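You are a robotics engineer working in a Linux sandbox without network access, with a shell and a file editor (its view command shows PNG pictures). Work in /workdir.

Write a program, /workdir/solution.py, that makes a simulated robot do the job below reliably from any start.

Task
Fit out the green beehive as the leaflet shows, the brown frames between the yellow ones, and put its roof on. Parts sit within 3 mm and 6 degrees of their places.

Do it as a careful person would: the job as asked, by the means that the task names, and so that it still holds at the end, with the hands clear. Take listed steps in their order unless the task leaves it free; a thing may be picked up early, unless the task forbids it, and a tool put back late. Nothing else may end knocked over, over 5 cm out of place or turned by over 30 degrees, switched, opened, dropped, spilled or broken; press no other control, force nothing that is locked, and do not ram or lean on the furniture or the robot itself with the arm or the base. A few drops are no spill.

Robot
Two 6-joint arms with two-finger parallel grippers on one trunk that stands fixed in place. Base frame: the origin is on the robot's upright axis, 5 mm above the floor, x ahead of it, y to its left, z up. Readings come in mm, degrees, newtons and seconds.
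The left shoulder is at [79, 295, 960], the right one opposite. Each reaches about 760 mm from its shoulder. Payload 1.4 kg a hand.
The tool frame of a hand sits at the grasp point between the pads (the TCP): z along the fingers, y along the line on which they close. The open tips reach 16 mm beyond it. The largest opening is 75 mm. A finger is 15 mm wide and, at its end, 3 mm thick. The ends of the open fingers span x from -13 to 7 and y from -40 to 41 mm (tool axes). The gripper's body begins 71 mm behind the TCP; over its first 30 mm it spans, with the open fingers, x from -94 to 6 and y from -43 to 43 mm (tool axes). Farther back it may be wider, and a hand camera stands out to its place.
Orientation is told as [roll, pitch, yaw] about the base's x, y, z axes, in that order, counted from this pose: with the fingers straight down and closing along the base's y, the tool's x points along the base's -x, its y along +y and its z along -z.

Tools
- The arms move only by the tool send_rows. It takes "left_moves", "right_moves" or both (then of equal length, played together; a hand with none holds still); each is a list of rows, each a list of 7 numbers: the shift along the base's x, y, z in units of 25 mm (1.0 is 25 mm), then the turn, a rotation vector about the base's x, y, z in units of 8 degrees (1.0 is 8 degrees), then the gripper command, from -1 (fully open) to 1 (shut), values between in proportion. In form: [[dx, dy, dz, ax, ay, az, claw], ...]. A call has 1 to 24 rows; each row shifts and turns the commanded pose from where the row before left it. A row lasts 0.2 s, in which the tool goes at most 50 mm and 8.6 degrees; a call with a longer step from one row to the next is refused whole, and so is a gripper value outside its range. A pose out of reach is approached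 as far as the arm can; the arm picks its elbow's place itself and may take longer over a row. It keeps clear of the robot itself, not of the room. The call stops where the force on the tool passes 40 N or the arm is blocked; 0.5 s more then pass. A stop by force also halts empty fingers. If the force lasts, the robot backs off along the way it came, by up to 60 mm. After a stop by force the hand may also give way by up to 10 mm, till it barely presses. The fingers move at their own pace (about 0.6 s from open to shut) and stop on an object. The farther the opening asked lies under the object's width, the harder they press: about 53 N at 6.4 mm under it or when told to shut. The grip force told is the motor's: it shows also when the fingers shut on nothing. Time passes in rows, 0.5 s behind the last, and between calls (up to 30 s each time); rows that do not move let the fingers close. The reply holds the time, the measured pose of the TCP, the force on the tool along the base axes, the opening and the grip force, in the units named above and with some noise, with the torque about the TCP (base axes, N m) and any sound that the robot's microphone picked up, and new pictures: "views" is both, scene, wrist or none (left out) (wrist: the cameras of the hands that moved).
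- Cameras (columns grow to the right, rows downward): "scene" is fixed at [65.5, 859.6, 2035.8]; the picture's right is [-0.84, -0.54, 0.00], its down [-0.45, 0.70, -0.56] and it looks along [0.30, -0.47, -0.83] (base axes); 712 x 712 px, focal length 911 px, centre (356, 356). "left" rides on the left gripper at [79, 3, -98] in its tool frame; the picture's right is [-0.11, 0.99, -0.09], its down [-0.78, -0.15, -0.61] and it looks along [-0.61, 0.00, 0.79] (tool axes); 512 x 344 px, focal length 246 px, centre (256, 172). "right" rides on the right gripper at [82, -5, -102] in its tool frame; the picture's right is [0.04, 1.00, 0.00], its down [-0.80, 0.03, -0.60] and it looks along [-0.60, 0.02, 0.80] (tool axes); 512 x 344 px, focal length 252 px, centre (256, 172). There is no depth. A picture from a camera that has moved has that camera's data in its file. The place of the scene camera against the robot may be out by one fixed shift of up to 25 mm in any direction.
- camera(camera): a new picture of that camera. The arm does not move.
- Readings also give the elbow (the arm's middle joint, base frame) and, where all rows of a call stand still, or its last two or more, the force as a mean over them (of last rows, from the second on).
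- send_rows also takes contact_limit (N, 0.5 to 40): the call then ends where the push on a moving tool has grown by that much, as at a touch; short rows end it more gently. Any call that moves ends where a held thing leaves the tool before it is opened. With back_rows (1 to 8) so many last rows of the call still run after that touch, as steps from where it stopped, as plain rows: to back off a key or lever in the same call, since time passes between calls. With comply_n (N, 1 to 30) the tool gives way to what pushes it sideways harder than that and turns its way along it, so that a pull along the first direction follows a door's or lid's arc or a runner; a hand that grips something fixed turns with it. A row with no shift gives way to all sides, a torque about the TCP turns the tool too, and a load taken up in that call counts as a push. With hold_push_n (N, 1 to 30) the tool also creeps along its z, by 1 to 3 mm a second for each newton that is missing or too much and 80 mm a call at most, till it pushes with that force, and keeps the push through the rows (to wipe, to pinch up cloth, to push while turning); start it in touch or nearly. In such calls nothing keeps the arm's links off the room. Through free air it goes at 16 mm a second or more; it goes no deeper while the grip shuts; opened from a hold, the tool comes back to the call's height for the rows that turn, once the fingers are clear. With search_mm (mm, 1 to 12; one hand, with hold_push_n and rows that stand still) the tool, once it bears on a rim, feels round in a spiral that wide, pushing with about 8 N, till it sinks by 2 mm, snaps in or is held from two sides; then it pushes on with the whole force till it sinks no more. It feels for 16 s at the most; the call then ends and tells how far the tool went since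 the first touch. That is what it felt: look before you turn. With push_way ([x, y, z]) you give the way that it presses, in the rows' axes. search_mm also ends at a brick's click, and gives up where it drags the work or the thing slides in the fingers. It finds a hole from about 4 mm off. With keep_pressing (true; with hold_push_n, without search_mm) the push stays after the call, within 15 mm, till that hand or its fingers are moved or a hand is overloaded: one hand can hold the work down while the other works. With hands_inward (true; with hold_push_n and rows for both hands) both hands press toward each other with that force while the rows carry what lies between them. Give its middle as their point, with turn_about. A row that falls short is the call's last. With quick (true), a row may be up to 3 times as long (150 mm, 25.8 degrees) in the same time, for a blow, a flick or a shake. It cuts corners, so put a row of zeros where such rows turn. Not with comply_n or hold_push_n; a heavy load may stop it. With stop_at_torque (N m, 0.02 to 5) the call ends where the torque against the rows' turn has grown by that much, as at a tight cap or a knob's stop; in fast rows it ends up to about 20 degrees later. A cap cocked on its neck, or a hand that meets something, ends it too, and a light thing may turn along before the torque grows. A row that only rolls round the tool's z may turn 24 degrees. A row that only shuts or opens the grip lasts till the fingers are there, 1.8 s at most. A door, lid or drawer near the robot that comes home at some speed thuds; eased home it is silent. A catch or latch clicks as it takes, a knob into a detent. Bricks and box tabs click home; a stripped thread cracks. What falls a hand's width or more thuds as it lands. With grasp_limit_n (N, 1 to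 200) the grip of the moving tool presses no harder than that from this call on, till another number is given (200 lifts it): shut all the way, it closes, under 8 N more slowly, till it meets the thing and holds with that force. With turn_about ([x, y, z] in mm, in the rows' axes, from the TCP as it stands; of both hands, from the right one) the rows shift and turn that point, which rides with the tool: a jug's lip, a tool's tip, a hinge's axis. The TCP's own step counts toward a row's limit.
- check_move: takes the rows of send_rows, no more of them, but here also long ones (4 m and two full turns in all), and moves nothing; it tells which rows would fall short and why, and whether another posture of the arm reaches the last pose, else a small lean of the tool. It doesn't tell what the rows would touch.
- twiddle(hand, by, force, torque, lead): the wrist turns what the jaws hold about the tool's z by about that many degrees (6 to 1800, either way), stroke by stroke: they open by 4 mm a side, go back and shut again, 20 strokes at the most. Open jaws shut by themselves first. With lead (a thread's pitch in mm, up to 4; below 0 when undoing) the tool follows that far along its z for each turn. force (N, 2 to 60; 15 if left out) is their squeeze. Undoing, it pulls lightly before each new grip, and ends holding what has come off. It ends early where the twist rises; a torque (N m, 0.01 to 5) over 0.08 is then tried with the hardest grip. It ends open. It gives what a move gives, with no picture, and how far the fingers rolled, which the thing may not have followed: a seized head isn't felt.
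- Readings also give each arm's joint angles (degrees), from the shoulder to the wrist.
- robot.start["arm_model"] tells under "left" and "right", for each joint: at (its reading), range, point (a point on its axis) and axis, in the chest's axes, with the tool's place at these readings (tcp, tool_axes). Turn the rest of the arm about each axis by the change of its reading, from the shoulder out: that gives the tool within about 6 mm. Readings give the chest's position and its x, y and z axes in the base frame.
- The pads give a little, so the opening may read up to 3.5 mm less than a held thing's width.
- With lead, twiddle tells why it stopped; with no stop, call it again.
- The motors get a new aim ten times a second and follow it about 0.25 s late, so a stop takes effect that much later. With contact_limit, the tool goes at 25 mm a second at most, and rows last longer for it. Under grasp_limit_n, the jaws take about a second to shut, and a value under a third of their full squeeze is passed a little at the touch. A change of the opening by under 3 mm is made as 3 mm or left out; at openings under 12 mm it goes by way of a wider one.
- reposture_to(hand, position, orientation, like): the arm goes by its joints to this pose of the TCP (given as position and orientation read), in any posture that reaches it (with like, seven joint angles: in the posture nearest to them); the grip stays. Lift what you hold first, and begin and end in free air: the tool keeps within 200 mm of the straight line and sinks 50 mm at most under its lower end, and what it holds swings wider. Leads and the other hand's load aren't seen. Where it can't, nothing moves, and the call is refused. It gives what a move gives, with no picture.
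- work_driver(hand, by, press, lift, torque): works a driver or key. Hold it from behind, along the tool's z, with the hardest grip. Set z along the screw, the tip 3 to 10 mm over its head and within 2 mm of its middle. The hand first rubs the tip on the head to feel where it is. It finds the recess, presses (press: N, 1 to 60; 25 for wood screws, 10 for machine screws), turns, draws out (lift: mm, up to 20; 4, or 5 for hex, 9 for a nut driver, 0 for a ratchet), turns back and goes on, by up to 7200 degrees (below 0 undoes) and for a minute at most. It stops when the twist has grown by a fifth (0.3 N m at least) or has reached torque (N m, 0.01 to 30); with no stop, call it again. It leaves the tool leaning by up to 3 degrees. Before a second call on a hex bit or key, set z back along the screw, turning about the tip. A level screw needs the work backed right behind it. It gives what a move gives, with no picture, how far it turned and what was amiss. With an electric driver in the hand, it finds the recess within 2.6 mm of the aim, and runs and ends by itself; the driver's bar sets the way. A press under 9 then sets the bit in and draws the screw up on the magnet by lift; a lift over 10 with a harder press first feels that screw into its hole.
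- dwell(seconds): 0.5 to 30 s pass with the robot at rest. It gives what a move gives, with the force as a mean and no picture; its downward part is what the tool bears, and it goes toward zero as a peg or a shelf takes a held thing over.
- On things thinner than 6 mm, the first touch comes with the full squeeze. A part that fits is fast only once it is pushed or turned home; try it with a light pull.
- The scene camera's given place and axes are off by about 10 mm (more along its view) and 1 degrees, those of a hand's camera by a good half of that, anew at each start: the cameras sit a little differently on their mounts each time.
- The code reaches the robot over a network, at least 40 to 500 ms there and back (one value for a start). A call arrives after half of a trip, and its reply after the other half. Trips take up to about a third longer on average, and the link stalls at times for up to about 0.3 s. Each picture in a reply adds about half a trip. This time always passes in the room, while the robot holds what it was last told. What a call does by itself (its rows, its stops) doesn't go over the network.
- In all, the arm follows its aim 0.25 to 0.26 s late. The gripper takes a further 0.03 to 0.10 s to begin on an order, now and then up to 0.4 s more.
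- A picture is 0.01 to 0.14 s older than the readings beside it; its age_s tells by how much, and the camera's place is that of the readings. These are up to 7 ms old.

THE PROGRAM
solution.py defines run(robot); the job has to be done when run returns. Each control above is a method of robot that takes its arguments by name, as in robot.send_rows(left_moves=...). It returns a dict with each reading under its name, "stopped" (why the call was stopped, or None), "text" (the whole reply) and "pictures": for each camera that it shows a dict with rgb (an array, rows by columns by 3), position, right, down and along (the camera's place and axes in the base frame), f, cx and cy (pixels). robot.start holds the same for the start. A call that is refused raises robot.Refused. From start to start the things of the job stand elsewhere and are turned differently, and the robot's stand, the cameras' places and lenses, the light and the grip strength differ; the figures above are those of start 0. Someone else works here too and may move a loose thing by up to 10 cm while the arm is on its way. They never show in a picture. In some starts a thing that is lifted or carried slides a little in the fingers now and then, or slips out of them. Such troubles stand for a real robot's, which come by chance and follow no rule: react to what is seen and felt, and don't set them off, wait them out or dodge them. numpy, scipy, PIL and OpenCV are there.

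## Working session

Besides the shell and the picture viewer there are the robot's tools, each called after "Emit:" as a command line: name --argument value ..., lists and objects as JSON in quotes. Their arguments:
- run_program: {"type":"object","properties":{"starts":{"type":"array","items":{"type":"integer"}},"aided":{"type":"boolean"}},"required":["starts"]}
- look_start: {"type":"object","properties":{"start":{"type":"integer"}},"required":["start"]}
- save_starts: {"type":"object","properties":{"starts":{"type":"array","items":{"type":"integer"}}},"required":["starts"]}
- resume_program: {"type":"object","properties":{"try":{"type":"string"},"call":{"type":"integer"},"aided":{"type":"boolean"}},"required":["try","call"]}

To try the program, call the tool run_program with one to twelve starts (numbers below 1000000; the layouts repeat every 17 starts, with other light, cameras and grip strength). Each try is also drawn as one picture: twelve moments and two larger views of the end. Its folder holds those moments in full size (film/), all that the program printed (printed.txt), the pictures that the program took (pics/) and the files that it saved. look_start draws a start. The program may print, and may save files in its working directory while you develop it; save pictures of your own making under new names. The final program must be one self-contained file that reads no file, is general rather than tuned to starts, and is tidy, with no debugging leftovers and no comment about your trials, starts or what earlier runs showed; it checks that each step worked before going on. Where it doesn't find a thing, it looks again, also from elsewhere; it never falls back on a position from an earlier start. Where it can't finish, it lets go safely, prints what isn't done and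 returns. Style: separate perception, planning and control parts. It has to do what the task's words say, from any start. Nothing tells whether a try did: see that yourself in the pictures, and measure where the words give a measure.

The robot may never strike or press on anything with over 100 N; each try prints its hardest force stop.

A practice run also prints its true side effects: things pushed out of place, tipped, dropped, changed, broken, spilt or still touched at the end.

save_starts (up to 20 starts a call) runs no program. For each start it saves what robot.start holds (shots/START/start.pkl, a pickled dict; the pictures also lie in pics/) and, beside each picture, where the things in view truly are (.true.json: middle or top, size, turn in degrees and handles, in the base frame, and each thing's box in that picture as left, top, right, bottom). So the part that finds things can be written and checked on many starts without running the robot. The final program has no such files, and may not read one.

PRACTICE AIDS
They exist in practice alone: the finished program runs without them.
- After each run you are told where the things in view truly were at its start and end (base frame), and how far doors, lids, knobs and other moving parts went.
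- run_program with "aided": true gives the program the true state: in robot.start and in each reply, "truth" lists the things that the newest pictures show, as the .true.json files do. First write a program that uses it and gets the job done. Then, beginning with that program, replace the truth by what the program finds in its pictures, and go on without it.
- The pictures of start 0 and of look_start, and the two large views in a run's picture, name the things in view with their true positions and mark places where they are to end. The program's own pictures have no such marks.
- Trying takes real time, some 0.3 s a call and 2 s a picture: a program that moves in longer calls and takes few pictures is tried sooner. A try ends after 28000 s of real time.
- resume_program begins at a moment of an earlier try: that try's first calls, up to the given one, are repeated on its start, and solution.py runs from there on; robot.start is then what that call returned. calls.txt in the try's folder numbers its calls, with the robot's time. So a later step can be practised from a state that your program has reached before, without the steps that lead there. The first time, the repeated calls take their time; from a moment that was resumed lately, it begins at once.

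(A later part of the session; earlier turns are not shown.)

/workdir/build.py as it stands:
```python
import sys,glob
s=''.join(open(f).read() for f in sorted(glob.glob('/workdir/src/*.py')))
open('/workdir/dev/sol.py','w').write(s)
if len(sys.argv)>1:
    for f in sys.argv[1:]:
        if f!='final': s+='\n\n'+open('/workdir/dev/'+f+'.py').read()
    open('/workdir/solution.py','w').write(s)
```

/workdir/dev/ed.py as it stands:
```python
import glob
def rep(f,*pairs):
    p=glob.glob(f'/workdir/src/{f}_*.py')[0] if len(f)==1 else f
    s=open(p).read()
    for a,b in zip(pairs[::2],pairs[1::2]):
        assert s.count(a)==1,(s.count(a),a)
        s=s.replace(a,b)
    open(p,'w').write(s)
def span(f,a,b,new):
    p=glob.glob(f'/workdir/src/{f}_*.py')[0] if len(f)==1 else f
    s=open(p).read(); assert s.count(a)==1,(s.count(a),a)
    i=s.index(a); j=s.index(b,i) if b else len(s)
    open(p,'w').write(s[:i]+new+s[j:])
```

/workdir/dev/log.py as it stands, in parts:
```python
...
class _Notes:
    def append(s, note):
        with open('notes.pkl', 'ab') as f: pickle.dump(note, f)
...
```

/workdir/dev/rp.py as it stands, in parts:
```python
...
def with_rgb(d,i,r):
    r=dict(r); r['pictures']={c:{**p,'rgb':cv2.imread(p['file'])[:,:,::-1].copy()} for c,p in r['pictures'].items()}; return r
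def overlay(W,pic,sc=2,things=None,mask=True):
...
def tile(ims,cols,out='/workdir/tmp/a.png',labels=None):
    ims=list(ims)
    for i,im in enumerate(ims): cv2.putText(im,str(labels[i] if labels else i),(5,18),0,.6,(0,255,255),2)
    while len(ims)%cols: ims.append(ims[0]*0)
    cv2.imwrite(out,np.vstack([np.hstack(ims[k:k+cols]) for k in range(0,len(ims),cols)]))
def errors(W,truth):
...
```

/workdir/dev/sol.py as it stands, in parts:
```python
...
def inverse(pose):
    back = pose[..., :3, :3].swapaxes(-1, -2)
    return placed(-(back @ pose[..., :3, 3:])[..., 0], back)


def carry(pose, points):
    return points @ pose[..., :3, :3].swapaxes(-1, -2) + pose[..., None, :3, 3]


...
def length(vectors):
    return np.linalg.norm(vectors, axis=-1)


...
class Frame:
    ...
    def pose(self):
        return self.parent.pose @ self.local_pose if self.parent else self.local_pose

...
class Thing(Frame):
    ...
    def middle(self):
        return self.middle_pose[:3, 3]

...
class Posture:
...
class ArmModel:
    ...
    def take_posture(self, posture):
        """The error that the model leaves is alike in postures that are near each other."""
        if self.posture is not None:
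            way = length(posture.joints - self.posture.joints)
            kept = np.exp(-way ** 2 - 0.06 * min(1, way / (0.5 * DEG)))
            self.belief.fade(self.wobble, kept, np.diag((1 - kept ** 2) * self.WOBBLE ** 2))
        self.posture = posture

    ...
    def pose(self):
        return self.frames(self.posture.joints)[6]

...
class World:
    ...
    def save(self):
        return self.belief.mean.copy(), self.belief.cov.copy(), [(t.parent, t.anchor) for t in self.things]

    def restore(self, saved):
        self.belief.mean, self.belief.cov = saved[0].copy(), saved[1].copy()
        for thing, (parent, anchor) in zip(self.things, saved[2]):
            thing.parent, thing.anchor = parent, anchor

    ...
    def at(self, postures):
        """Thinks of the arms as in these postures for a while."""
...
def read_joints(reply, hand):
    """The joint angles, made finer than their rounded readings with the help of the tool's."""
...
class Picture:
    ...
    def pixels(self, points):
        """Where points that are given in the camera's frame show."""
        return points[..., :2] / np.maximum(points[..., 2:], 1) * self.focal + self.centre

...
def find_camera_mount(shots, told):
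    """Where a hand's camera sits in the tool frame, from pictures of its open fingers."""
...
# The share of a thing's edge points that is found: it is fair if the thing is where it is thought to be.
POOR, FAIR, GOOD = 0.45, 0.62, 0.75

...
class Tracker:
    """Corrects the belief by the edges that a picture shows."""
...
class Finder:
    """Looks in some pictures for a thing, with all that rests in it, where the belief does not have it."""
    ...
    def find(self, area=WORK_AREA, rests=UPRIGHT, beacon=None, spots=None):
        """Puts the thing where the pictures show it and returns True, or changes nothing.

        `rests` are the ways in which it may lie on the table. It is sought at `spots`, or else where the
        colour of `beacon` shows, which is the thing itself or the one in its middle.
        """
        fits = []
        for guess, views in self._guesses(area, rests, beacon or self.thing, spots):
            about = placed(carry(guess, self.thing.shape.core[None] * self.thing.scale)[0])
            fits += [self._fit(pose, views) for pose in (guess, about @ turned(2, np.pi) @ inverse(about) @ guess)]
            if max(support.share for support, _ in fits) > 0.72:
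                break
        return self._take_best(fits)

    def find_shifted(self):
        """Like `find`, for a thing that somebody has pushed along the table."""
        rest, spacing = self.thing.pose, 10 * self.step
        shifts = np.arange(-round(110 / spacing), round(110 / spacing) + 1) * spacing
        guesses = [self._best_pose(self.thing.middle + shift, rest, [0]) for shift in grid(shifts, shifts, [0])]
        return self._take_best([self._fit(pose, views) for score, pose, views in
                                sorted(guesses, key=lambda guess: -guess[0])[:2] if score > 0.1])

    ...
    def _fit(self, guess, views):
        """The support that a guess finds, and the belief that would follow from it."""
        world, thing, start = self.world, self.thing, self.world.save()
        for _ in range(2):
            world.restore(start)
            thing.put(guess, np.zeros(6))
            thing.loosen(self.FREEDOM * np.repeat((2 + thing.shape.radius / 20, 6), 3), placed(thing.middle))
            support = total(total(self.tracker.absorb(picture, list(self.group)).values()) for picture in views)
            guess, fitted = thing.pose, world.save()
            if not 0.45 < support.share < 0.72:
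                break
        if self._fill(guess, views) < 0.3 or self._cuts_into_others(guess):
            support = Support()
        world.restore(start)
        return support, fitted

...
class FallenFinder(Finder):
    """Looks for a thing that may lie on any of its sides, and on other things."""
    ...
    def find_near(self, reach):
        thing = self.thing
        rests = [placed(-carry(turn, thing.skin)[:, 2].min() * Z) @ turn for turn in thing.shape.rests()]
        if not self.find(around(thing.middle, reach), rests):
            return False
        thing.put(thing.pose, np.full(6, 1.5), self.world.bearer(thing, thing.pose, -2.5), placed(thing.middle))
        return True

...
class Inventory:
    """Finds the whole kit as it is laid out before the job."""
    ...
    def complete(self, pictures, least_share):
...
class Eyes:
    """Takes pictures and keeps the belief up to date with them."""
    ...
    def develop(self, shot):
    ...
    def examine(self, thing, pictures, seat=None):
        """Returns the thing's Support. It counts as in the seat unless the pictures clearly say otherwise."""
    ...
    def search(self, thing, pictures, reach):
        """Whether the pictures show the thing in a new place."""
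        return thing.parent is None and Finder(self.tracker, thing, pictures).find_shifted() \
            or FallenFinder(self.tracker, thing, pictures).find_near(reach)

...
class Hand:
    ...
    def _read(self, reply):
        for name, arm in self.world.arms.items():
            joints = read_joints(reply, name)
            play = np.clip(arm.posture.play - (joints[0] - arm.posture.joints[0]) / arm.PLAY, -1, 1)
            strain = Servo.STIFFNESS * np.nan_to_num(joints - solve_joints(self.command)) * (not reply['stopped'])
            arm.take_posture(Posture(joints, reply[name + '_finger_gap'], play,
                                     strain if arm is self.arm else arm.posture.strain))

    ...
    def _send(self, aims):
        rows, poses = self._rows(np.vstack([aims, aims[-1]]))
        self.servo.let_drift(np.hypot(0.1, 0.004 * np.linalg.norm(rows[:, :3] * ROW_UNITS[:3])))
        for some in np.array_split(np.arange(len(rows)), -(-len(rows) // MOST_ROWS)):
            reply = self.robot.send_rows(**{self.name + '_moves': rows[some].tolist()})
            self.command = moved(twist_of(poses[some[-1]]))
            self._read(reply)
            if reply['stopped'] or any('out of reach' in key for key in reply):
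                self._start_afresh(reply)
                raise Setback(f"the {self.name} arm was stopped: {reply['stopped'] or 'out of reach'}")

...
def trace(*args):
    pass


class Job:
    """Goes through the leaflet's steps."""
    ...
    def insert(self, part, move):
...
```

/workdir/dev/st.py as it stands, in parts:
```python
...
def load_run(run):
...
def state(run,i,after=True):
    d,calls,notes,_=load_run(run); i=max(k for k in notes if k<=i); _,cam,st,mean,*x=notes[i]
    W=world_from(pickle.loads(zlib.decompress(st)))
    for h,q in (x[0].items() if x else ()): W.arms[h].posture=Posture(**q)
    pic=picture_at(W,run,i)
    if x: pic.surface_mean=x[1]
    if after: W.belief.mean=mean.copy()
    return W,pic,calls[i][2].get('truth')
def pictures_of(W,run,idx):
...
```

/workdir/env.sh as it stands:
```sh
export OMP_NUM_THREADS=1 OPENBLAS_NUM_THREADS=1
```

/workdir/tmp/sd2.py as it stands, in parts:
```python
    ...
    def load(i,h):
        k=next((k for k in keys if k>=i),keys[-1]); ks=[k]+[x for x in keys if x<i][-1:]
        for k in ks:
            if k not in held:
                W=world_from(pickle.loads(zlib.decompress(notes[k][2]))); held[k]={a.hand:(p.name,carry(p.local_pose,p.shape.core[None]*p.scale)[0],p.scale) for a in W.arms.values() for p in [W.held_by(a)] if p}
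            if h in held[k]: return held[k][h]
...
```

```bash
cd /workdir; cat src/c_belief.py
```

```text
# ======================================================================================================
# Perception: what is believed about the arms, the cameras and the things
# ======================================================================================================

USUAL_TABLE_HEIGHT = 740.0


class Belief:
    """The mean and covariance of all unknowns. Each owner of some of them holds a slot."""

    def __init__(self):
        self.mean, self.cov = np.zeros(0), np.zeros((0, 0))

    def add(self, spread, mean=0.0):
        first = len(self.mean)
        self.mean = np.r_[self.mean, np.broadcast_to(mean, len(spread))]
        self.cov = block_diag(self.cov, np.diag(np.square(spread)))
        return slice(first, len(self.mean))

    def fade(self, slot, kept, fresh):
        """Keeps the share `kept` of a slot's value and adds the covariance `fresh`."""
        self.mean[slot] *= kept
        self.cov[slot] *= kept
        self.cov[:, slot] *= kept
        self.cov[slot, slot] += fresh

    def observe(self, slopes, misses, noise):
        """Takes in measurements, told by how much they miss what was expected."""
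        doubt = slopes @ self.cov @ slopes.T + noise
        gain = np.linalg.solve(doubt, slopes @ self.cov).T
        self.mean, self.cov = self.mean + gain @ misses, self.cov - gain @ doubt @ gain.T

    def columns(self, slot, block):
        out = np.zeros((len(block), len(self.mean)))
        out[:, slot] = block
        return out


class Frame:
    """An uncertain pose, fixed to its parent or, with none, to the table."""

    def __init__(self, belief):
        self.belief, self.slot = belief, belief.add(np.zeros(6))
        self.parent, self.anchor = None, None

    @property
    def known(self):
        return self.anchor is not None and (self.parent is None or self.parent.known)

    @property
    def local_pose(self):
        return self.anchor @ moved(self.belief.mean[self.slot])

    @property
    def pose(self):
        return self.parent.pose @ self.local_pose if self.parent else self.local_pose

    def jacobian(self):
        """How the frame moves in the world, as a twist, with each unknown."""
        own = self.belief.columns(self.slot, adjoint(self.pose))
        return own + self.parent.jacobian() if self.parent else own

    def put(self, pose, spread, parent=None, about=None):
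        self.parent, self.anchor = parent, inverse(parent.pose) @ pose if parent else pose
        self.belief.fade(self.slot, 0, 0)
        self.loosen(spread, about)

    def loosen(self, spread, about=None):
        """Adds doubt, in mm and degrees, along the axes of `about`; else along the world's axes."""
        about = placed(self.pose[:3, 3]) if about is None else about
        root = adjoint(inverse(self.pose) @ about) * np.multiply(spread, [1, 1, 1, DEG, DEG, DEG])
        self.belief.fade(self.slot, 1, root @ root.T)


class Thing(Frame):
    def __init__(self, belief, name, scale_slot):
        super().__init__(belief)
        self.name, self.scale_slot = name, scale_slot
        self.misses = 0

    @property
    def shape(self):
        return SHAPES[self.name]

    @property
    def scale(self):
        return self.belief.mean[self.scale_slot][0]

    @property
    def skin(self):
        return self.shape.skin * self.scale

    @property
    def corners(self):
        return grid(*self.shape.bounds.T) * self.scale

    @property
    def middle_pose(self):
        return self.pose @ placed(self.shape.middle * self.scale)

    @property
    def middle(self):
        return self.middle_pose[:3, 3]

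    @property
    def stack(self):
        """The thing with all that it rests on."""
        return [self] + (self.parent.stack if isinstance(self.parent, Thing) else [])

    def stir(self, amount):
        """Adds the doubt, of about so many mm, that comes of being held or touched."""
        if isinstance(self.parent, ArmModel):
            self.loosen(amount * np.array([1, 0.3, 1, 0.5, 1.5, 0.5]), self.parent.pose @ placed(PAD_MIDDLE))
        else:
            tips, turns = 0.5 * (self.parent is not None), 45 / self.shape.radius
            self.loosen(amount * np.array([1, 1, tips, tips * turns, tips * turns, turns]), placed(self.middle))


def overlap(first, first_pose, second, second_pose):
    """How deep two things at these poses reach into each other; below 0, how far they are apart."""
    pairs = (first, first_pose), (second, second_pose)
    return -min(solid.shape.distance(carry(inverse(place) @ pose, thing.skin) / solid.scale).min()
                for (thing, pose), (solid, place) in (pairs, pairs[::-1]))


@dataclass
class Posture:
    joints: np.ndarray
    gap: float
    play: float = 0.0  # where in its free play the first joint lies, from -1 to 1
    strain: np.ndarray = 0.0  # the torques that the joints bear beside the arm's weight


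class ArmModel:
    """Where an arm truly is, given its readings. As a frame it stands for the tool."""

    WOBBLE = np.r_[[1.3] * 3, [0.2 * DEG] * 3]
    PLAY = 0.15 * DEG
    GIVE = np.array([0, 0.045, 0.025, 0.45, 0.6, 0]) * DEG  # for a N m
    known = True

    def __init__(self, belief, hand, base):
        self.belief, self.hand = belief, hand
        self.foot = Frame(belief)
        self.foot.put(base.pose @ placed(SHOULDERS[hand]) @ turned(1, -0.7 * DEG), (15, 10, 6, 0.2, 0.5, 0.1), base)
        self.zeros = belief.add(np.array([0.6, 0.6, 0.5, 3, 2.2, 2.5]) * DEG)
        self.give = belief.add(np.array([0, 0.03, 0.03, 0.25, 0.3, 0]) * DEG, self.GIVE)
        self.play = belief.add([0.08 * DEG], self.PLAY)
        self.tool_error = belief.add([1.5] * 3 + [0.4 * DEG] * 3, (0.6, 0, -1, 0, 0, 0))
        self.wobble = belief.add(self.WOBBLE)
        self.posture = None
        self.camera_mount = None

    def trust_reading(self):
        """The errors of the foot and the joints mostly cancel at the fingertips, in an easy posture."""
        read = self.foot.parent.pose @ placed(SHOULDERS[self.hand]) @ link_frames(self.posture.joints)[6]
        slopes = (adjoint(placed(-read[:3, 3])) @ (self.jacobian() - self.foot.parent.jacobian()))[:3]
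        self.belief.observe(slopes, (read - self.pose)[:3, 3], np.diag([3, 5, 3]) ** 2)

    def take_posture(self, posture):
        """The error that the model leaves is alike in postures that are near each other."""
        if self.posture is not None:
            way = length(posture.joints - self.posture.joints)
            kept = np.exp(-way ** 2 - 0.06 * min(1, way / (0.5 * DEG)))
            self.belief.fade(self.wobble, kept, np.diag((1 - kept ** 2) * self.WOBBLE ** 2))
        self.posture = posture

    def _bend(self, joints):
        mean, torques = self.belief.mean, gravity_torques(link_frames(joints))
        bend = mean[self.zeros] + mean[self.give] * (torques + self.posture.strain)
        bend[..., 0] += mean[self.play][0] * self.posture.play
        bend[..., 3:5] += 0.1 * DEG * np.tanh(torques[..., 3:5] / 0.03)
        return bend

    def _tool_offset(self):
        return moved(self.belief.mean[self.tool_error] + self.belief.mean[self.wobble])

    def frames(self, joints):
        frames = self.foot.pose @ link_frames(joints + self._bend(joints))
        frames[..., 6, :, :] = frames[..., 6, :, :] @ self._tool_offset()
        return frames

    def joints_for(self, tool):
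        """The readings at which the tool truly has these poses."""
        true = solve_joints(inverse(self.foot.pose) @ tool @ inverse(self._tool_offset()))
        return true - self._bend(true - self._bend(true))

    @property
    def pose(self):
        return self.frames(self.posture.joints)[6]

    def jacobian(self):
        frames = self.frames(self.posture.joints)
        twists, out = joint_twists(frames).T, self.foot.jacobian()
        out[:, self.zeros] = twists
        out[:, self.give] = twists * (gravity_torques(frames) + self.posture.strain)
        out[:, self.play] = twists[:, :1] * self.posture.play
        out[:, self.tool_error] = out[:, self.wobble] = adjoint(frames[6])
        return out

    def velocities(self, spots):
        """For each joint: how points of the world that ride on the tool move as it turns."""
        twists = joint_twists(self.frames(self.posture.joints))[:, None]
        return twists[..., :3] + np.cross(twists[..., 3:], spots)

    def balls(self, joints, gap):
        """Middles and radii of balls that fill the arm; those of the links come first."""
        frames = self.frames(joints)
        groups = {**LINK_BALLS, 6: gripper_balls(gap, self.camera_mount[:3, 3])}
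        middles = [carry(frames[..., link, :, :], balls[:, :3]) for link, balls in groups.items()]
        return np.concatenate(middles, -2), np.concatenate([balls[:, 3] for balls in groups.values()])


class World:
    """The robot and the things on the table."""

    def __init__(self):
        self.belief = belief = Belief()
        self.base = Frame(belief)
        self.base.put(placed(-USUAL_TABLE_HEIGHT * Z), (0, 0, 12, 0, 0, 0))
        self.arms = {hand: ArmModel(belief, hand, self.base) for hand in SIDES}
        self.scene_camera = Frame(belief)
        kit_scale, holder_scale = belief.add([0.05], 1), belief.add([0.05], 1)
        names = [name for name in SHAPES if 'frame' not in name] + ['any frame'] * 4
        self.things = [Thing(belief, name, holder_scale if name == 'holder' else kit_scale) for name in names]
        self.table = np.array([[400.0, 0], [500, -200], [500, 200]])  # corners of what is known to be table

    def __getitem__(self, name):
        return self.named(name)[0]

    def named(self, name):
        return [thing for thing in self.things if thing.name == name]

    def known(self):
        return [thing for thing in self.things if thing.known]

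    def family(self, parent):
        """A thing with all that rests in or on it."""
        return [parent] + [thing for child in self.known() if child.parent is parent
                           for thing in self.family(child)]

    def overlaps(self, thing, pose):
        """How deep the thing, at that pose, would reach into each of its neighbours."""
        middle = carry(pose, thing.corners).mean(0)
        return {other: overlap(thing, pose, other, other.pose) for other in self.known() if thing not in other.stack
                and length(other.middle - middle) < 1.1 * (other.shape.radius + thing.shape.radius)}

    def bearer(self, thing, pose, least_depth):
        """The biggest neighbour into which the thing, at that pose, would reach so deep; or None."""
        return max((other for other, depth in self.overlaps(thing, pose).items() if depth > least_depth),
                   key=lambda other: other.shape.radius, default=None)

    def let_fall(self, thing):
        """Puts a thing where it would come to rest if it fell straight down."""
        for drop in np.arange(0, max(carry(thing.pose, thing.skin)[:, 2].min(), 1), 2):
            bearer = self.bearer(thing, placed(-(drop + 3) * Z) @ thing.pose, 2.5)
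            if bearer:
                break
        thing.put(placed(-drop * Z) @ thing.pose, np.zeros(6), bearer)
        thing.loosen((4, 4, 3, 3, 3, 5), placed(thing.middle))

    def note_table(self):
        """Wherever things stand, there is table."""
        corners = [carry(thing.pose, thing.corners)[:, :2] for thing in self.known() if thing.parent is None]
        self.table = cv2.convexHull(np.vstack(corners + [self.table]).astype(np.float32))[:, 0]

    def overhang(self, points):
        """How far points lie beyond what is known to be table."""
        sides = unit(np.roll(self.table, -1, 0) - self.table) @ [[0, -1], [1, 0]]
        return (points[..., :2] @ sides.T - (self.table * sides).sum(1)).max(-1)

    def held_by(self, arm):
        return next((thing for thing in self.known() if thing.parent is arm), None)

    def other(self, arm):
        return next(other for other in self.arms.values() if other is not arm)

    def save(self):
        return self.belief.mean.copy(), self.belief.cov.copy(), [(t.parent, t.anchor) for t in self.things]

    def restore(self, saved):
        self.belief.mean, self.belief.cov = saved[0].copy(), saved[1].copy()
        for thing, (parent, anchor) in zip(self.things, saved[2]):
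            thing.parent, thing.anchor = parent, anchor

    @contextmanager
    def supposing(self, thing, pose):
        """Thinks of a thing as standing elsewhere for a while."""
        now = self.save()
        thing.put(pose, np.zeros(6))
        try:
            yield
        finally:
            self.restore(now)

    @contextmanager
    def at(self, postures):
        """Thinks of the arms as in these postures for a while."""
        now = {hand: arm.posture for hand, arm in self.arms.items()}
        for hand, arm in self.arms.items():
            arm.take_posture(postures[hand])
        try:
            yield
        finally:
            for hand, arm in self.arms.items():
                arm.take_posture(now[hand])


def read_tool(reply, hand):
    """The tool pose as the motors tell it, from the foot of the arm."""
    rotation = Rotation.from_euler('xyz', reply[hand + '_orientation'], degrees=True).as_matrix()
    return placed(reply[hand + '_position'] - SHOULDERS[hand], rotation @ np.diag([-1, 1, -1]))


def read_joints(reply, hand):
    """The joint angles, made finer than their rounded readings with the help of the tool's."""
    side, angles = SIDES[hand], reply[hand + '_joint angles']
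    joints = DEG * np.array([-side * angles[0], angles[1], angles[3], angles[4],
                             side * (angles[5] - 90), side * angles[6]])
    frames = link_frames(joints)
    weights = np.array([10, 10, 10, 1e3, 1e3, 1e3])
    slopes = joint_twists(inverse(frames[6]) @ frames) * weights
    miss = twist_of(inverse(frames[6]) @ read_tool(reply, hand)) * weights
    return joints + np.linalg.solve(slopes @ slopes.T + 2e6 * np.eye(6), slopes @ miss)


def read_camera(shot):
    """The pose that a picture's data give its camera in the base frame."""
    axes = np.transpose([shot['right'], shot['down'], shot['along']])
    return placed(shot['position'], Rotation.from_matrix(axes).as_matrix())
```

```bash
cd /workdir; cat > tmp/db.py <<'E'
import sys; sys.path.insert(0,'/workdir/dev')
from st import *
import sol
from multiprocessing import Pool
TN={'float':'cork float','feeder':'syrup feeder','excluder':'queen excluder','roof':'hive roof'}
def cases():
    for s in range(1000,1004):
        for l in open(f'/workdir/runs/018_start{s}/trace.txt'):
            if ' DROP ' in l:
                w=l.split('[')[0].split(); yield f'018_start{s}',int(w[2]),int(w[-4]),int(w[-3])
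def err(W,t,truth):
    c=carry(inverse(W.base.pose),t.middle[None])[0]; h=carry(inverse(W.base.pose),W['hive'].middle[None])[0]; th=next(x for x in truth if x['name']=='hive box'); c=c-h+th['centre']
    xs=[x for x in truth if x['name']==TN.get(t.name,t.name)]
    if not xs: return None
    x=min(xs,key=lambda x:length(c-x['centre'])); tilt=np.degrees(np.arccos(np.clip(t.pose[2,2],-1,1)))
    return length(c-x['centre']),tilt,x['tilt']
def one(c):
    run,k,a,b=c; W,_,_=state(run,a,after=False); t=W.things[k]; calls=load_run(run)[1]
    pics=pictures_of(W,run,range(a,b+1)); scene=pics[-1]; truth=[x for p in pics[::-1] for x in calls[p.call][2]['truth']]
    E=Eyes.__new__(Eyes); E.world=W; E.tracker=Tracker(W); E.palettes={}
    e0=err(W,t,truth); out=f'{run[-4:]} {a} {t.name:15s} true d {e0[0]:4.0f} tilt {e0[2]:3.0f} |'; t0=time.time()
    first=pics[0].carrier
    for some in ([p for p in pics if p.carrier is first],pics[:-1]):
        s=E.examine(t,some); f=s.share>FAIR; how='ex'
        if not f: f=E.search(t,some+[scene],60*len(some)+20); how='se'
        out+=f' {s.share:.2f}/{s.expected:.0f} {how} {f}'
        if f: break
    e=err(W,t,truth); s=E.examine(t,pics[:-1])
    ok=e[0]<6 and abs(e[1]-e[2])<8
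    return out+f' | d {e[0]:.0f} tilt {e[1]:.0f} after {s.share:.2f}/{s.expected:.0f} {time.time()-t0:.0f}s '+('OK' if f and ok else 'WRONG' if f else 'lost')
if __name__=='__main__':
    cs=[c for c in cases() if len(sys.argv)<2 or any(f'{c[0][-4:]}:{c[2]}'==a for a in sys.argv[1:])]
    with Pool(2) as p:
        for r in p.imap(one,cs): print(r,flush=True)
E
. ./env.sh; time python tmp/db.py 2>&1 | grep -v '^examine'
```

```text
1000 63 float           true d    4 tilt   0 | 0.85/140 ex True | d 1 tilt 0 after 0.81/279 1s OK
1000 103 feed bung       true d    7 tilt  25 | 0.51/68 se True | d 3 tilt 26 after 0.74/132 8s OK
1000 144 cell plug       true d    9 tilt   0 | 0.80/45 ex True | d 1 tilt 1 after 0.81/116 1s OK
1000 182 landing board   true d    5 tilt   0 | 0.86/129 ex True | d 1 tilt 1 after 0.88/260 2s OK
1000 225 entrance slide  true d  117 tilt  92 | 0.27/68 se True | d 5 tilt 91 after 0.81/136 7s OK
1000 272 vent slide      true d   71 tilt  90 | 0.33/66 se True | d 2 tilt 86 after 0.82/183 4s OK
1000 307 feeder          true d   15 tilt   0 | 0.83/223 ex True | d 1 tilt 0 after 0.79/499 2s OK
1000 345 excluder        true d   69 tilt  47 | 0.45/250 se False 0.51/432 se True | d 477 tilt 152 after 0.61/105 36s WRONG
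1000 388 brood frame     true d    3 tilt   0 | 0.74/243 ex True | d 1 tilt 2 after 0.75/519 2s OK
1000 435 honey frame     true d   22 tilt   0 | 0.60/334 se True | d 23 tilt 1 after 0.62/497 26s WRONG
1000 471 crown board     true d    4 tilt   0 | 0.82/392 ex True | d 1 tilt 0 after 0.84/680 1s OK
1000 510 roof            true d   37 tilt   0 | 0.39/668 se True | d 1 tilt 0 after 0.81/1296 7s OK
1001 70 feed bung       true d    5 tilt   5 | 0.69/53 ex True | d 1 tilt 1 after 0.74/100 2s OK
1001 111 cell plug       true d    4 tilt  67 | 0.60/61 se True | d 1 tilt 68 after 0.81/126 3s OK
1001 156 landing board   true d    2 tilt   0 | 0.85/134 ex True | d 1 tilt 0 after 0.85/234 2s OK
1001 195 entrance slide  true d  934 tilt  90 | 0.24/62 se True | d 978 tilt 85 after 0.45/82 16s WRONG
1001 240 vent slide      true d   54 tilt  90 | 0.41/30 se True | d 3 tilt 88 after 0.80/219 6s OK
1001 285 feeder          true d    4 tilt   0 | 0.83/302 ex True | d 1 tilt 1 after 0.80/557 2s OK
1001 325 excluder        true d   35 tilt  53 | 0.23/346 se False 0.24/769 se True | d 424 tilt 167 after 0.57/83 32s WRONG
1001 365 brood frame     true d   46 tilt  73 | 0.22/517 se False 0.27/932 se False | d 46 tilt 5 after 0.28/932 46s lost
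1001 403 crown board     true d    2 tilt   0 | 0.76/374 ex True | d 1 tilt 0 after 0.77/620 1s OK
1001 442 roof            true d   32 tilt   0 | 0.75/618 ex True | d 5 tilt 2 after 0.78/1171 1s OK
1002 64 float           true d    3 tilt   0 | 0.82/131 ex True | d 2 tilt 0 after 0.83/257 1s OK
1002 102 feed bung       true d    6 tilt   0 | 0.78/59 ex True | d 2 tilt 2 after 0.79/122 2s OK
1002 145 cell plug       true d   28 tilt  90 | 0.33/45 se True | d 6 tilt 1 after 0.55/102 2s WRONG
1002 180 landing board   true d    2 tilt   0 | 0.86/101 ex True | d 1 tilt 1 after 0.87/205 2s OK
1002 214 entrance slide  true d  840 tilt  90 | 0.35/62 se False 0.31/102 se True | d 897 tilt 81 after 0.64/46 22s WRONG
1002 257 vent slide      true d   60 tilt  95 | 0.26/56 se True | d 184 tilt 5 after 0.60/45 3s WRONG
1002 302 feeder          true d    4 tilt   0 | 0.72/130 ex True | d 1 tilt 1 after 0.73/212 2s OK
1002 344 excluder        true d   88 tilt   6 | 0.19/296 se False 0.21/601 se True | d 359 tilt 161 after 0.65/91 46s WRONG
1002 389 brood frame     true d   85 tilt   0 | 0.24/235 se True | d 18 tilt 2 after 0.73/277 8s WRONG
1002 426 crown board     true d    2 tilt   0 | 0.84/430 ex True | d 2 tilt 0 after 0.86/816 1s OK
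1002 466 roof            true d   28 tilt   0 | 0.80/539 ex True | d 6 tilt 0 after 0.84/697 1s OK
1003 65 float           true d    3 tilt   0 | 0.81/208 ex True | d 1 tilt 1 after 0.81/338 2s OK
1003 107 feed bung       true d    8 tilt   0 | 0.76/83 ex True | d 1 tilt 1 after 0.80/144 1s OK
1003 146 cell plug       true d   27 tilt  90 | 0.49/20 se True | d 4 tilt 67 after 0.68/87 5s WRONG
1003 179 landing board   true d    3 tilt   0 | 0.87/126 ex True | d 1 tilt 0 after 0.88/285 2s OK
1003 220 entrance slide  true d   81 tilt  90 | 0.41/58 se True | d 2 tilt 90 after 0.78/164 6s OK
1003 269 feeder          true d    3 tilt   0 | 0.72/218 ex True | d 1 tilt 0 after 0.75/391 5s OK
1003 306 excluder        true d    7 tilt   0 | 0.63/210 ex True | d 10 tilt 8 after 0.56/393 6s WRONG
1003 345 brood frame     true d   20 tilt   0 | 0.54/155 se False 0.51/369 se False | d 24 tilt 12 after 0.51/370 60s lost
1003 387 honey frame     true d   40 tilt  51 | 0.30/451 se False 0.25/814 se False | d 35 tilt 5 after 0.25/811 55s lost
1003 433 crown board     true d   12 tilt   0 | 0.84/479 ex True | d 1 tilt 0 after 0.84/834 2s OK
1003 470 roof            true d   29 tilt   0 | 0.71/539 ex True | d 3 tilt 1 after 0.79/729 1s OK
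real	3m46.617s
user	7m27.576s
sys	0m1.078s
```

```bash
cd /workdir/dev; python - <<'E'
from ed import rep, span
rep('d','POOR, FAIR, GOOD = 0.45, 0.62, 0.75','POOR, FAIR, GOOD, FINE = 0.45, 0.62, 0.69, 0.76',
'''            if max(support.share for support, _ in fits) > 0.72:''','''            if max(support.share for support, _ in fits) > FINE:''',
'''            if not 0.45 < support.share < 0.72:''','''            if not POOR < support.share < FINE:''',
'''        return thing.parent is None and Finder(self.tracker, thing, pictures).find_shifted() \\
            or FallenFinder(self.tracker, thing, pictures).find_near(reach)''',
'''        return thing.parent is None and Finder(self.tracker, thing, pictures, GOOD).find_shifted() \\
            or FallenFinder(self.tracker, thing, pictures, GOOD).find_near(reach)''')
E
cd ..; python build.py; . ./env.sh; time python tmp/db.py 1000:103 1000:225 1000:272 1000:345 1000:435 1000:510 1001:111 1001:195 1001:240 1001:325 1002:145 1002:214 1002:257 1002:344 1002:389 1003:146 1003:220 1003:306 2>&1 | grep -v '^examine'
```

```text
1000 103 feed bung       true d    7 tilt  25 | 0.51/68 se True | d 3 tilt 26 after 0.74/132 9s OK
1000 225 entrance slide  true d  117 tilt  92 | 0.27/68 se True | d 5 tilt 91 after 0.81/136 9s OK
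1000 272 vent slide      true d   71 tilt  90 | 0.33/66 se True | d 2 tilt 86 after 0.82/183 5s OK
1000 345 excluder        true d   69 tilt  47 | 0.45/250 se False 0.51/432 se True | d 477 tilt 152 after 0.61/105 44s WRONG
1000 435 honey frame     true d   22 tilt   0 | 0.60/334 se False 0.58/626 se True | d 3 tilt 1 after 0.77/215 56s OK
1000 510 roof            true d   37 tilt   0 | 0.39/668 se True | d 1 tilt 0 after 0.81/1296 9s OK
1001 111 cell plug       true d    4 tilt  67 | 0.60/61 se True | d 1 tilt 68 after 0.81/126 4s OK
1001 195 entrance slide  true d  934 tilt  90 | 0.24/62 se False 0.29/117 se False | d 940 tilt 2 after 0.34/124 40s lost
1001 240 vent slide      true d   54 tilt  90 | 0.41/30 se True | d 3 tilt 88 after 0.80/219 8s OK
1001 325 excluder        true d   35 tilt  53 | 0.23/346 se False 0.24/769 se False | d 33 tilt 6 after 0.24/777 44s lost
1002 145 cell plug       true d   28 tilt  90 | 0.33/45 se True | d 6 tilt 1 after 0.55/102 3s WRONG
1002 214 entrance slide  true d  840 tilt  90 | 0.35/62 se False 0.31/102 se False | d 844 tilt 2 after 0.31/99 33s lost
1002 257 vent slide      true d   60 tilt  95 | 0.26/56 se True | d 2 tilt 96 after 0.83/171 5s OK
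1002 344 excluder        true d   88 tilt   6 | 0.19/296 se False 0.21/601 se False | d 86 tilt 1 after 0.20/602 54s lost
1002 389 brood frame     true d   85 tilt   0 | 0.24/235 se True | d 18 tilt 2 after 0.73/277 10s WRONG
1003 146 cell plug       true d   27 tilt  90 | 0.49/20 se False 0.57/79 se True | d 4 tilt 67 after 0.68/86 14s WRONG
1003 220 entrance slide  true d   81 tilt  90 | 0.41/58 se True | d 2 tilt 90 after 0.78/164 7s OK
1003 306 excluder        true d    7 tilt   0 | 0.63/210 ex True | d 10 tilt 8 after 0.56/393 6s WRONG
real	3m3.191s
user	5m59.687s
sys	0m1.092s
```

```bash
cd /workdir; cat dev/rp.py | head -60; cat dev/tr.py; cat dev/log.py; ls tmp/*.py | tr '\n' ' '
```

```text
import sys,pickle,time,glob; sys.path.insert(0,'/workdir/dev')
from tworld import *
def calls_of(run):
    d=glob.glob(f'/workdir/runs/{run}')[0]; L=pickle.load(open(d+'/log.pkl','rb'))
    files={c:sorted(glob.glob(f'{d}/pics/*_{c}.png'),key=lambda f:int(f.split('/')[-1].split('_')[0])) for c in('left','right','scene')}
    for _,_,r in L['calls']:
        if isinstance(r,dict):
            for c,p in r['pictures'].items(): p['file']=files[c].pop(0) if files[c] else None
    return d,L['calls'],L['notes']
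def with_rgb(d,i,r):
    r=dict(r); r['pictures']={c:{**p,'rgb':cv2.imread(p['file'])[:,:,::-1].copy()} for c,p in r['pictures'].items()}; return r
def overlay(W,pic,sc=2,things=None,mask=True):
    im=cv2.resize((np.clip(pic.colours,0,1)**.85*255).astype(np.uint8)[:,:,::-1],None,fx=sc,fy=sc,interpolation=cv2.INTER_CUBIC).copy()
    sv=W.save()
    with W.at(pic.postures):
        for o in Tracker(W).outlines(pic,things or W.known(),spacing=3):
            m=Matches(o,3); _,w=m.pull(o.pixels,.8)
            for p,wi,w0 in zip(o.pixels,w,o.weights): cv2.circle(im,tuple((((p+.5)*sc-.5)*8).round().astype(int)),6,(0,255,0) if wi>.5*w0 else (0,0,255),-1,cv2.LINE_AA,3)
    W.restore(sv)
    if mask:
        h=cv2.resize((pic.robot_depths<1e6).astype(np.uint8),None,fx=sc,fy=sc,interpolation=cv2.INTER_NEAREST); im[(cv2.dilate(h,np.ones((2,2)))-h)>0]=(255,128,0)
    return im[::-1,::-1].copy() if pic.size[0]==512 else cv2.copyMakeBorder(cv2.resize(im,(int(344*sc),)*2,interpolation=cv2.INTER_AREA),0,0,0,int(512*sc)-int(344*sc),cv2.BORDER_CONSTANT)
def tile(ims,cols,out='/workdir/tmp/a.png',labels=None):
    ims=list(ims)
    for i,im in enumerate(ims): cv2.putText(im,str(labels[i] if labels else i),(5,18),0,.6,(0,255,255),2)
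    while len(ims)%cols: ims.append(ims[0]*0)
    cv2.imwrite(out,np.vstack([np.hstack(ims[k:k+cols]) for k in range(0,len(ims),cols)]))
def errors(W,truth):
    out=[]
    for t in W.things:
        c=[u for u in truth if NAMES.get(u['name'],u['name'])==t.name]
        if not t.known: out.append(t.name+' MISSING'); continue
        if not c: continue
        p=carry(inverse(W.base.pose),t.middle[None])[0]; u=min(c,key=lambda u:length(u['centre']-p)); e=p-u['centre']
        per=360 if t.name in('hive','crown board','landing board','entrance slide','vent slide') else 180
        yaw=(np.degrees(np.arctan2(t.pose[1,0],t.pose[0,0]))-u['yaw']+per/2)%per-per/2
        if any(k in t.name for k in('bung','plug')): yaw=0
        out.append((t.name,e,yaw))
    return out

_U = np.array([1, 1, 1, DEG, DEG, DEG])
_OUT = open('trace.txt', 'w', buffering=1)
def _p(*a): print(*a, file=_OUT)
def _f(v): return '[' + ' '.join(f'{x:.1f}' for x in np.ravel(v)) + ']'
def _miss(part, goal):
    m = placed(part.shape.middle * part.scale); return _f(twist_of(inverse(goal @ m) @ part.pose @ m) / _U)
def _now(): return round(next(c[2]['time'] for c in ROBOT.calls[::-1] if isinstance(c[2], dict) and 'time' in c[2]))
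_W0 = _time.time()
def trace(what, *a):
    n = len(ROBOT.calls) - 1; tilt = lambda g: f"{g.arm.hand[0]}{np.degrees(np.arctan2(-g.tool[2,0],-g.tool[2,2])):.0f} w{g.width:.0f} {_f(carry(g.tool, PAD_MIDDLE[None]))}"
    if what == 'nudge': EVENTS.append((n, what, a[0].name, a[1], a[2], a[3], a[0].joints - a[1], a[4]))
    elif a and isinstance(a[0], Insertion):
        o = a[0].offsets(a[1]); t = twist_of(inverse(a[0].seat.pose(a[0].hand.world)) @ a[0].part.pose @ inverse(a[0].goal) @ a[0].seat.pose(a[0].hand.world))[3:] / DEG
        EVENTS.append((n, what, SEATS.index(a[0].seat), o, t))
        _p(n, '   ', what, _f(o.mean(0)), _f(t), f'max {o[:, 2].max():.1f}', '' if 'lined' in what else LAST[0])
    elif what == 'move': m = a[0]; _p(n, 'MOVE', m and (m.part.name, tilt(m.grip), round(float(m.cost), 1), 'seat' if m.seat else tilt(m.taker) if m.taker else 'haul' if m.hauled else 'table'), 'cpu', round(_time.process_time()), 'sim', _now(), 'wall', round(_time.time() - _W0))
    elif what in ('before grasp', 'lifted'): _p(n, '  ', what, _f(twist_of(inverse(a[1].arm.pose) @ a[0].pose @ a[1].tool) / _U), 'gap', a[1].arm.posture.gap, LAST[0])
    elif what == 'seated': _p(n, '  SEATED', a[0].name, _miss(a[0], a[1].pose_for(a[0], a[2])), LAST[0])
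    else: _p(n, what, *a)
    if what in ('move', 'SETBACK'): _dump()
LAST = ['']
_follow = Eyes._follow
def _logged_follow(self, pictures, needed):
    before = _zlib.compress(pickle.dumps(state_of(self.world)), 1); s = _follow(self, pictures, needed)
    for p in pictures: NOTES.append((p.call, getattr(p.carrier, 'hand', 'scene'), before, self.world.belief.mean.copy(), {h: vars(q) for h, q in p.postures.items()}, p.surface_mean))
    LAST[0] = ' '.join(f'{t.name[:5]}:' + ','.join(f'{f[t].share*100:.0f}/{f[t].expected:.0f}' if t in f else '-' for f in s) for t in self.world.things if t in needed or support_for([t], s).under(.45))
    return s
_shoot, _develop = Eyes.shoot, Eyes.develop
def _shoot2(self, camera): return {**_shoot(self, camera), 'call': len(ROBOT.calls) - 1}
def _develop2(self, shot): p = _develop(self, shot); p.call = shot['call']; return p
Eyes.shoot, Eyes.develop = _shoot2, _develop2
Eyes._follow = _logged_follow
def state_of(W):
    ref = lambda p: None if p is None else p.hand if isinstance(p, ArmModel) else W.things.index(p)
    return dict(mean=W.belief.mean, cov=W.belief.cov[np.triu_indices(len(W.belief.mean))], things=[(t.name, ref(t.parent), t.anchor, t.misses) for t in W.things], table=W.table, scene=W.scene_camera.anchor,
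                arms={h: (a.posture.joints, a.posture.gap, a.posture.play, a.camera_mount, a.posture.strain) for h, a in W.arms.items()})
import pickle, time as _time, traceback, zlib as _zlib
class _Logged:
    def __init__(s, robot):
        s.robot, s.start, s.Refused, s.calls = robot, robot.start, robot.Refused, [('start', {}, s.slim(robot.start))]
    @staticmethod
    def slim(r):
        r = dict(r); r['pictures'] = {c: {k: v for k, v in p.items() if k != 'rgb'} for c, p in (r.get('pictures') or {}).items()}; r['wall'] = _time.time(); return r
    def __getattr__(s, name):
        def call(**kw):
            try: r = getattr(s.robot, name)(**kw)
            except s.Refused as e:
                s.calls.append((name, kw, str(e))); print('REFUSED', name, e); raise
            s.calls.append((name, kw, s.slim(r)))
            if r.get('heard') or r.get('stopped'): trace('HEARD/STOPPED', r.get('heard'), r.get('stopped'))
            if r.get('time', 0) > SIM_LIMIT: raise SystemError('sim limit')
            return r
        return call
class _Notes:
    def append(s, note):
        with open('notes.pkl', 'ab') as f: pickle.dump(note, f)
_run = run
NOTES, EVENTS, SIM_LIMIT = _Notes(), [], 6000
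def _dump(): pickle.dump(dict(calls=ROBOT.calls, events=EVENTS), open('log.pkl', 'wb'))
def run(robot):
    global ROBOT
    np.set_printoptions(precision=2, suppress=True, linewidth=170)
    ROBOT = _Logged(robot)
    try: _run(ROBOT)
    except Exception: trace('CRASH', traceback.format_exc()); print(traceback.format_exc()[-300:])
    finally:
        _dump(); print('calls', len(ROBOT.calls), 'cpu', round(_time.process_time()), 'rss', __import__('resource').getrusage(0).ru_maxrss // 1000)
tmp/be.py tmp/bias.py tmp/bj.py tmp/bm.py tmp/bs.py tmp/bv.py tmp/c1.py tmp/c2.py tmp/c3.py tmp/crop.py tmp/db.py tmp/diag.py tmp/e1a.py tmp/e2a.py tmp/e3a.py tmp/e3b.py tmp/er.py tmp/fin.py tmp/fr.py tmp/fr2.py tmp/fr3.py tmp/fr4.py tmp/fr5.py tmp/fr6.py tmp/fr7.py tmp/fr8.py tmp/fs.py tmp/g1.py tmp/g2.py tmp/gb.py tmp/h1.py tmp/h2.py tmp/h3.py tmp/hb.py tmp/ho.py tmp/jc.py tmp/k2.py tmp/k3.py tmp/k4.py tmp/k5.py tmp/k6.py tmp/k7.py tmp/k8.py tmp/m1.py tmp/m2.py tmp/mv.py tmp/nb.py tmp/nd.py tmp/ns.py tmp/ov.py tmp/p0.py tmp/p1.py tmp/p2.py tmp/pf.py tmp/pg.py tmp/ph.py tmp/pi.py tmp/rel.py tmp/rep.py tmp/s1.py tmp/s2.py tmp/s3.py tmp/s4.py tmp/s5.py tmp/s6.py tmp/sd.py tmp/sd2.py tmp/sl.py tmp/t1.py tmp/t2.py tmp/t5.py tmp/t6.py tmp/tb.py tmp/tb2.py tmp/tl.py tmp/top.py tmp/tz.py tmp/v1.py tmp/v2.py tmp/v3.py tmp/v4.py tmp/v5.py tmp/v6.py tmp/wt.py tmp/zoom.py 
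```

```bash
cd /workdir; cat > tmp/sv.py <<'E'
import sys; sys.path.insert(0,'/workdir/dev')
from rp import *
import sol,os
from multiprocessing import Pool
def survey(run):
    d,L=f'/workdir/runs/{run}',None; L=pickle.load(open(d+'/log.pkl','rb'))['calls'][:80]
    files={c:sorted(glob.glob(f'{d}/pics/*_{c}.png'),key=lambda f:int(f.split('/')[-1].split('_')[0])) for c in('left','right','scene')}
    for _,_,r in L:
        if isinstance(r,dict):
            for c,p in r['pictures'].items(): p['file']=files[c].pop(0) if files[c] else None
    R=SimpleNamespace(start=L[0][2]); J=Job(R); W=J.world; shots=[]; truth={}
    for i,(n,kw,r) in enumerate(L):
        if n=='send_rows': 
            for h,a in W.arms.items(): a.take_posture(Posture(read_joints(r,h),r[h+'_finger_gap']))
        if n=='camera':
            c=kw['camera']; shots.append({**with_rgb(d,i,r)['pictures'][c],'camera':c,'postures':{h:a.posture for h,a in W.arms.items()}})
            own=[s for s in shots if s['camera']==c]
            if len(own)==4: W.arms[c].camera_mount=find_camera_mount(own,W.arms[c].camera_mount)
            for t in r.get('truth') or []: truth[t['name'],tuple(np.round(np.array(t['centre'])/8))]=t
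            if c=='scene': break
    return J,[J.eyes.develop(s) for s in shots],list(truth.values())
def one(run):
    try: J,pics,truth=survey(run)
    except Exception as e: return run+' '+repr(e)
    W=J.world; I=Inventory(J.eyes); t0=time.time(); sh={}
    tb=Finder._take_best
    def tb2(self,fits):
        ok=[f for f in fits if f[0].found>15]
        if ok: sh[self.thing.name]=max(ok,key=lambda f:f[0].merit)[0].share
        return tb(self,fits)
    Finder._take_best=tb2
    I.complete(pics,float(sys.argv[2])); Finder._take_best=tb
    es=errors(W,truth); h=next((e for e in es if e[0]=='hive'),None)
    bad=[e if isinstance(e,str) else f'{e[0]} {(e[1]-h[1]).round()} {e[2]:.0f}' for e in es if isinstance(e,str) or length(e[1]-h[1])>9 or abs(e[2])>5]
    return f'{run} {time.time()-t0:.0f}s '+' '.join(f'{k[:4]}{v*100:.0f}' for k,v in sh.items())+' '+str(bad or '')
if __name__=='__main__':
    runs=[os.path.basename(d) for d in sorted(glob.glob('/workdir/runs/'+sys.argv[1].replace('_','_start')))]
    with Pool(2) as p:
        for r in p.imap(one,runs): print(r,flush=True)
E
. ./env.sh; du -sh runs; df -h . | tail -1; time python tmp/sv.py '01[458]_*' 0.58
```

```text
7.8G	runs
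/dev/vda        252G   11G   72G  13% /
014_start37 52s hive77 crow86 feed76 rack81 roof82 land85 feed76 cell78 entr77 vent70 hold57 floa79 ['holder [-1. 21. -0.] 2']
014_start38 51s hive81 crow84 feed82 rack76 roof83 land77 feed85 cell84 entr76 vent70 hold81 floa81 
014_start39 41s hive83 crow85 feed84 rack81 roof87 land88 feed82 cell82 entr76 vent77 hold82 floa84 
014_start40 41s hive82 crow86 feed81 rack78 roof82 land83 feed83 cell82 entr78 vent78 hold79 floa84 
014_start41 51s hive84 crow81 feed80 rack83 roof81 land85 feed86 cell79 entr76 vent74 hold83 floa84 
014_start42 55s hive77 crow86 feed76 rack77 roof79 land85 feed83 cell80 entr69 vent70 hold79 floa78 
014_start43 51s hive80 crow79 feed82 rack78 roof84 land84 feed83 cell81 entr73 vent74 hold79 floa82 
014_start44 47s hive82 crow78 feed80 rack77 roof87 land86 feed85 cell76 entr73 vent76 hold84 floa83 
014_start45 51s hive80 crow82 feed77 rack80 roof81 land76 feed76 cell77 entr67 vent73 hold81 floa82 
014_start46 50s hive84 crow85 feed82 rack81 roof86 land85 feed86 cell80 entr76 vent74 hold83 floa80 
014_start47 49s hive84 crow83 feed79 rack80 roof83 land87 feed85 cell85 entr72 vent71 hold57 floa81 ['holder [-5. 20. -0.] -7']
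014_start51 50s hive83 crow84 feed80 rack77 roof80 land85 feed79 cell75 entr75 vent74 hold76 floa77 
015_start52 50s hive83 crow84 feed80 rack80 roof79 land86 feed85 cell83 entr74 vent70 hold84 floa82 
015_start53 44s hive84 crow84 feed86 rack81 roof83 land87 feed82 cell84 entr76 vent72 hold81 floa85 
015_start54 49s hive82 crow84 feed83 rack79 roof84 land83 feed86 cell78 entr73 vent74 hold80 floa83 
015_start55 43s hive83 crow84 feed84 rack78 roof77 land86 feed84 cell83 entr76 vent74 hold82 floa85 
015_start56 41s hive84 crow85 feed80 rack82 roof83 land87 feed86 cell85 entr77 vent76 hold83 floa82 
015_start57 47s hive81 crow86 feed78 rack78 roof84 land84 feed84 cell82 entr73 vent74 hold81 floa83 
015_start58 57s hive83 crow86 feed78 rack80 roof83 land85 feed85 cell77 entr67 vent72 hold75 floa74 
015_start59 53s hive82 crow86 feed81 rack79 roof79 land85 feed85 cell80 entr70 vent70 hold82 floa80 
015_start60 48s hive82 crow84 feed79 rack80 roof80 land83 feed85 cell81 entr67 vent63 hold74 floa80 
015_start61 46s hive84 crow86 feed82 rack82 roof82 land86 feed84 cell80 entr75 vent72 hold83 floa82 
Still running in the background as job /tmp/bash_jobs.1000/81e527bd25d6 (pid 11464).
```

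```bash
cd /workdir; sleep 200; cat /tmp/bash_jobs.1000/81e527bd25d6/stdout | tail -12; cat > tmp/sv2.py <<'E'
import sys; sys.path.insert(0,'/workdir/tmp')
from sv import *
J,pics,truth=survey(sys.argv[1].replace('_','_start')); W=J.world; I=Inventory(J.eyes)
f=Finder._fit
def f2(self,g,v):
    r=f(self,g,v)
    if self.thing.name==sys.argv[2]:
        s=W.save(); W.restore(r[1]); p=self.thing.pose; W.restore(s); print(g[:2,3].round(),round(np.degrees(np.arctan2(g[1,0],g[0,0]))),'->',p[:2,3].round(),round(np.degrees(np.arctan2(p[1,0],p[0,0]))),f'{r[0].share:.2f}/{r[0].expected:.0f}'); global V; V=v
    return r
Finder._fit=f2
I.complete(pics,.58); t=W[sys.argv[2]]; ims=[]
print([(x['name'],x['centre'],x['yaw']) for x in truth if 'slide' in x['name']])
for pic in V:
    with W.at(pic.postures): s=carry(inverse(pic.pose),t.middle[None])
    if pic.size[0]!=512: continue
    p=pic.pixels(s)[0]; sc=3; im=cv2.copyMakeBorder(overlay(W,pic,sc,mask=False),400,400,400,400,0); c=np.clip(pic.size*sc-(p+.5)*sc,-200,pic.size*sc+200).astype(int)+400; ims.append(im[c[1]-190:c[1]+190,c[0]-190:c[0]+190].copy())
tile(ims,len(ims))
E
. ./env.sh; python tmp/sv2.py 014_37 holder; grep -n "holder" src/b_shapes.py
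```

```text
015_start58 57s hive83 crow86 feed78 rack80 roof83 land85 feed85 cell77 entr67 vent72 hold75 floa74 
015_start59 53s hive82 crow86 feed81 rack79 roof79 land85 feed85 cell80 entr70 vent70 hold82 floa80 
015_start60 48s hive82 crow84 feed79 rack80 roof80 land83 feed85 cell81 entr67 vent63 hold74 floa80 
015_start61 46s hive84 crow86 feed82 rack82 roof82 land86 feed84 cell80 entr75 vent72 hold83 floa82 
018_start1000 48s hive83 crow82 feed84 rack79 roof82 land85 feed82 cell77 entr74 vent74 hold83 floa83 
018_start1001 56s hive82 crow84 feed81 rack77 roof83 land86 feed81 cell76 entr59 vent73 floa80 ['holder MISSING', 'entrance slide [ 199. -213.    1.] 118']
018_start1002 49s hive82 crow85 feed83 rack81 roof85 land87 feed84 cell79 entr76 vent72 hold82 floa81 
018_start1003 56s hive83 crow84 feed79 rack80 roof81 land86 feed83 cell78 entr73 vent74 hold56 floa77 ['holder [-4. 18. -0.] -0']
018_start62 57s hive81 crow83 feed83 rack78 roof82 land85 feed82 cell78 entr71 vent71 hold81 floa80 
018_start63 47s hive85 crow85 feed80 rack81 roof86 land86 feed87 cell84 entr77 vent76 hold83 floa75 
018_start64 50s hive82 crow83 feed83 rack78 roof77 land85 feed85 cell79 entr69 vent69 hold80 floa81 
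018_start65 46s hive82 crow85 feed83 rack80 roof77 land86 feed86 cell85 entr76 vent70 hold82 floa82 
[559. 303.] -165 -> [560. 310.] 175 0.00/0
[560. 298.] 15 -> [560. 298.] 1 0.68/199
[('entrance slide', [525.0, 301.0, 767.0], -20.0), ('vent slide', [590.0, 304.0, 767.0], -179.0), ('slide holder', [559.0, 298.0, 745.0], -179.0)]
205:    'holder': [slab(120, 50, (0, 5.1), 'dark wood'), box((-60, 60), (-3.8, 2.2), (5.1, 28), 'dark wood'),
```

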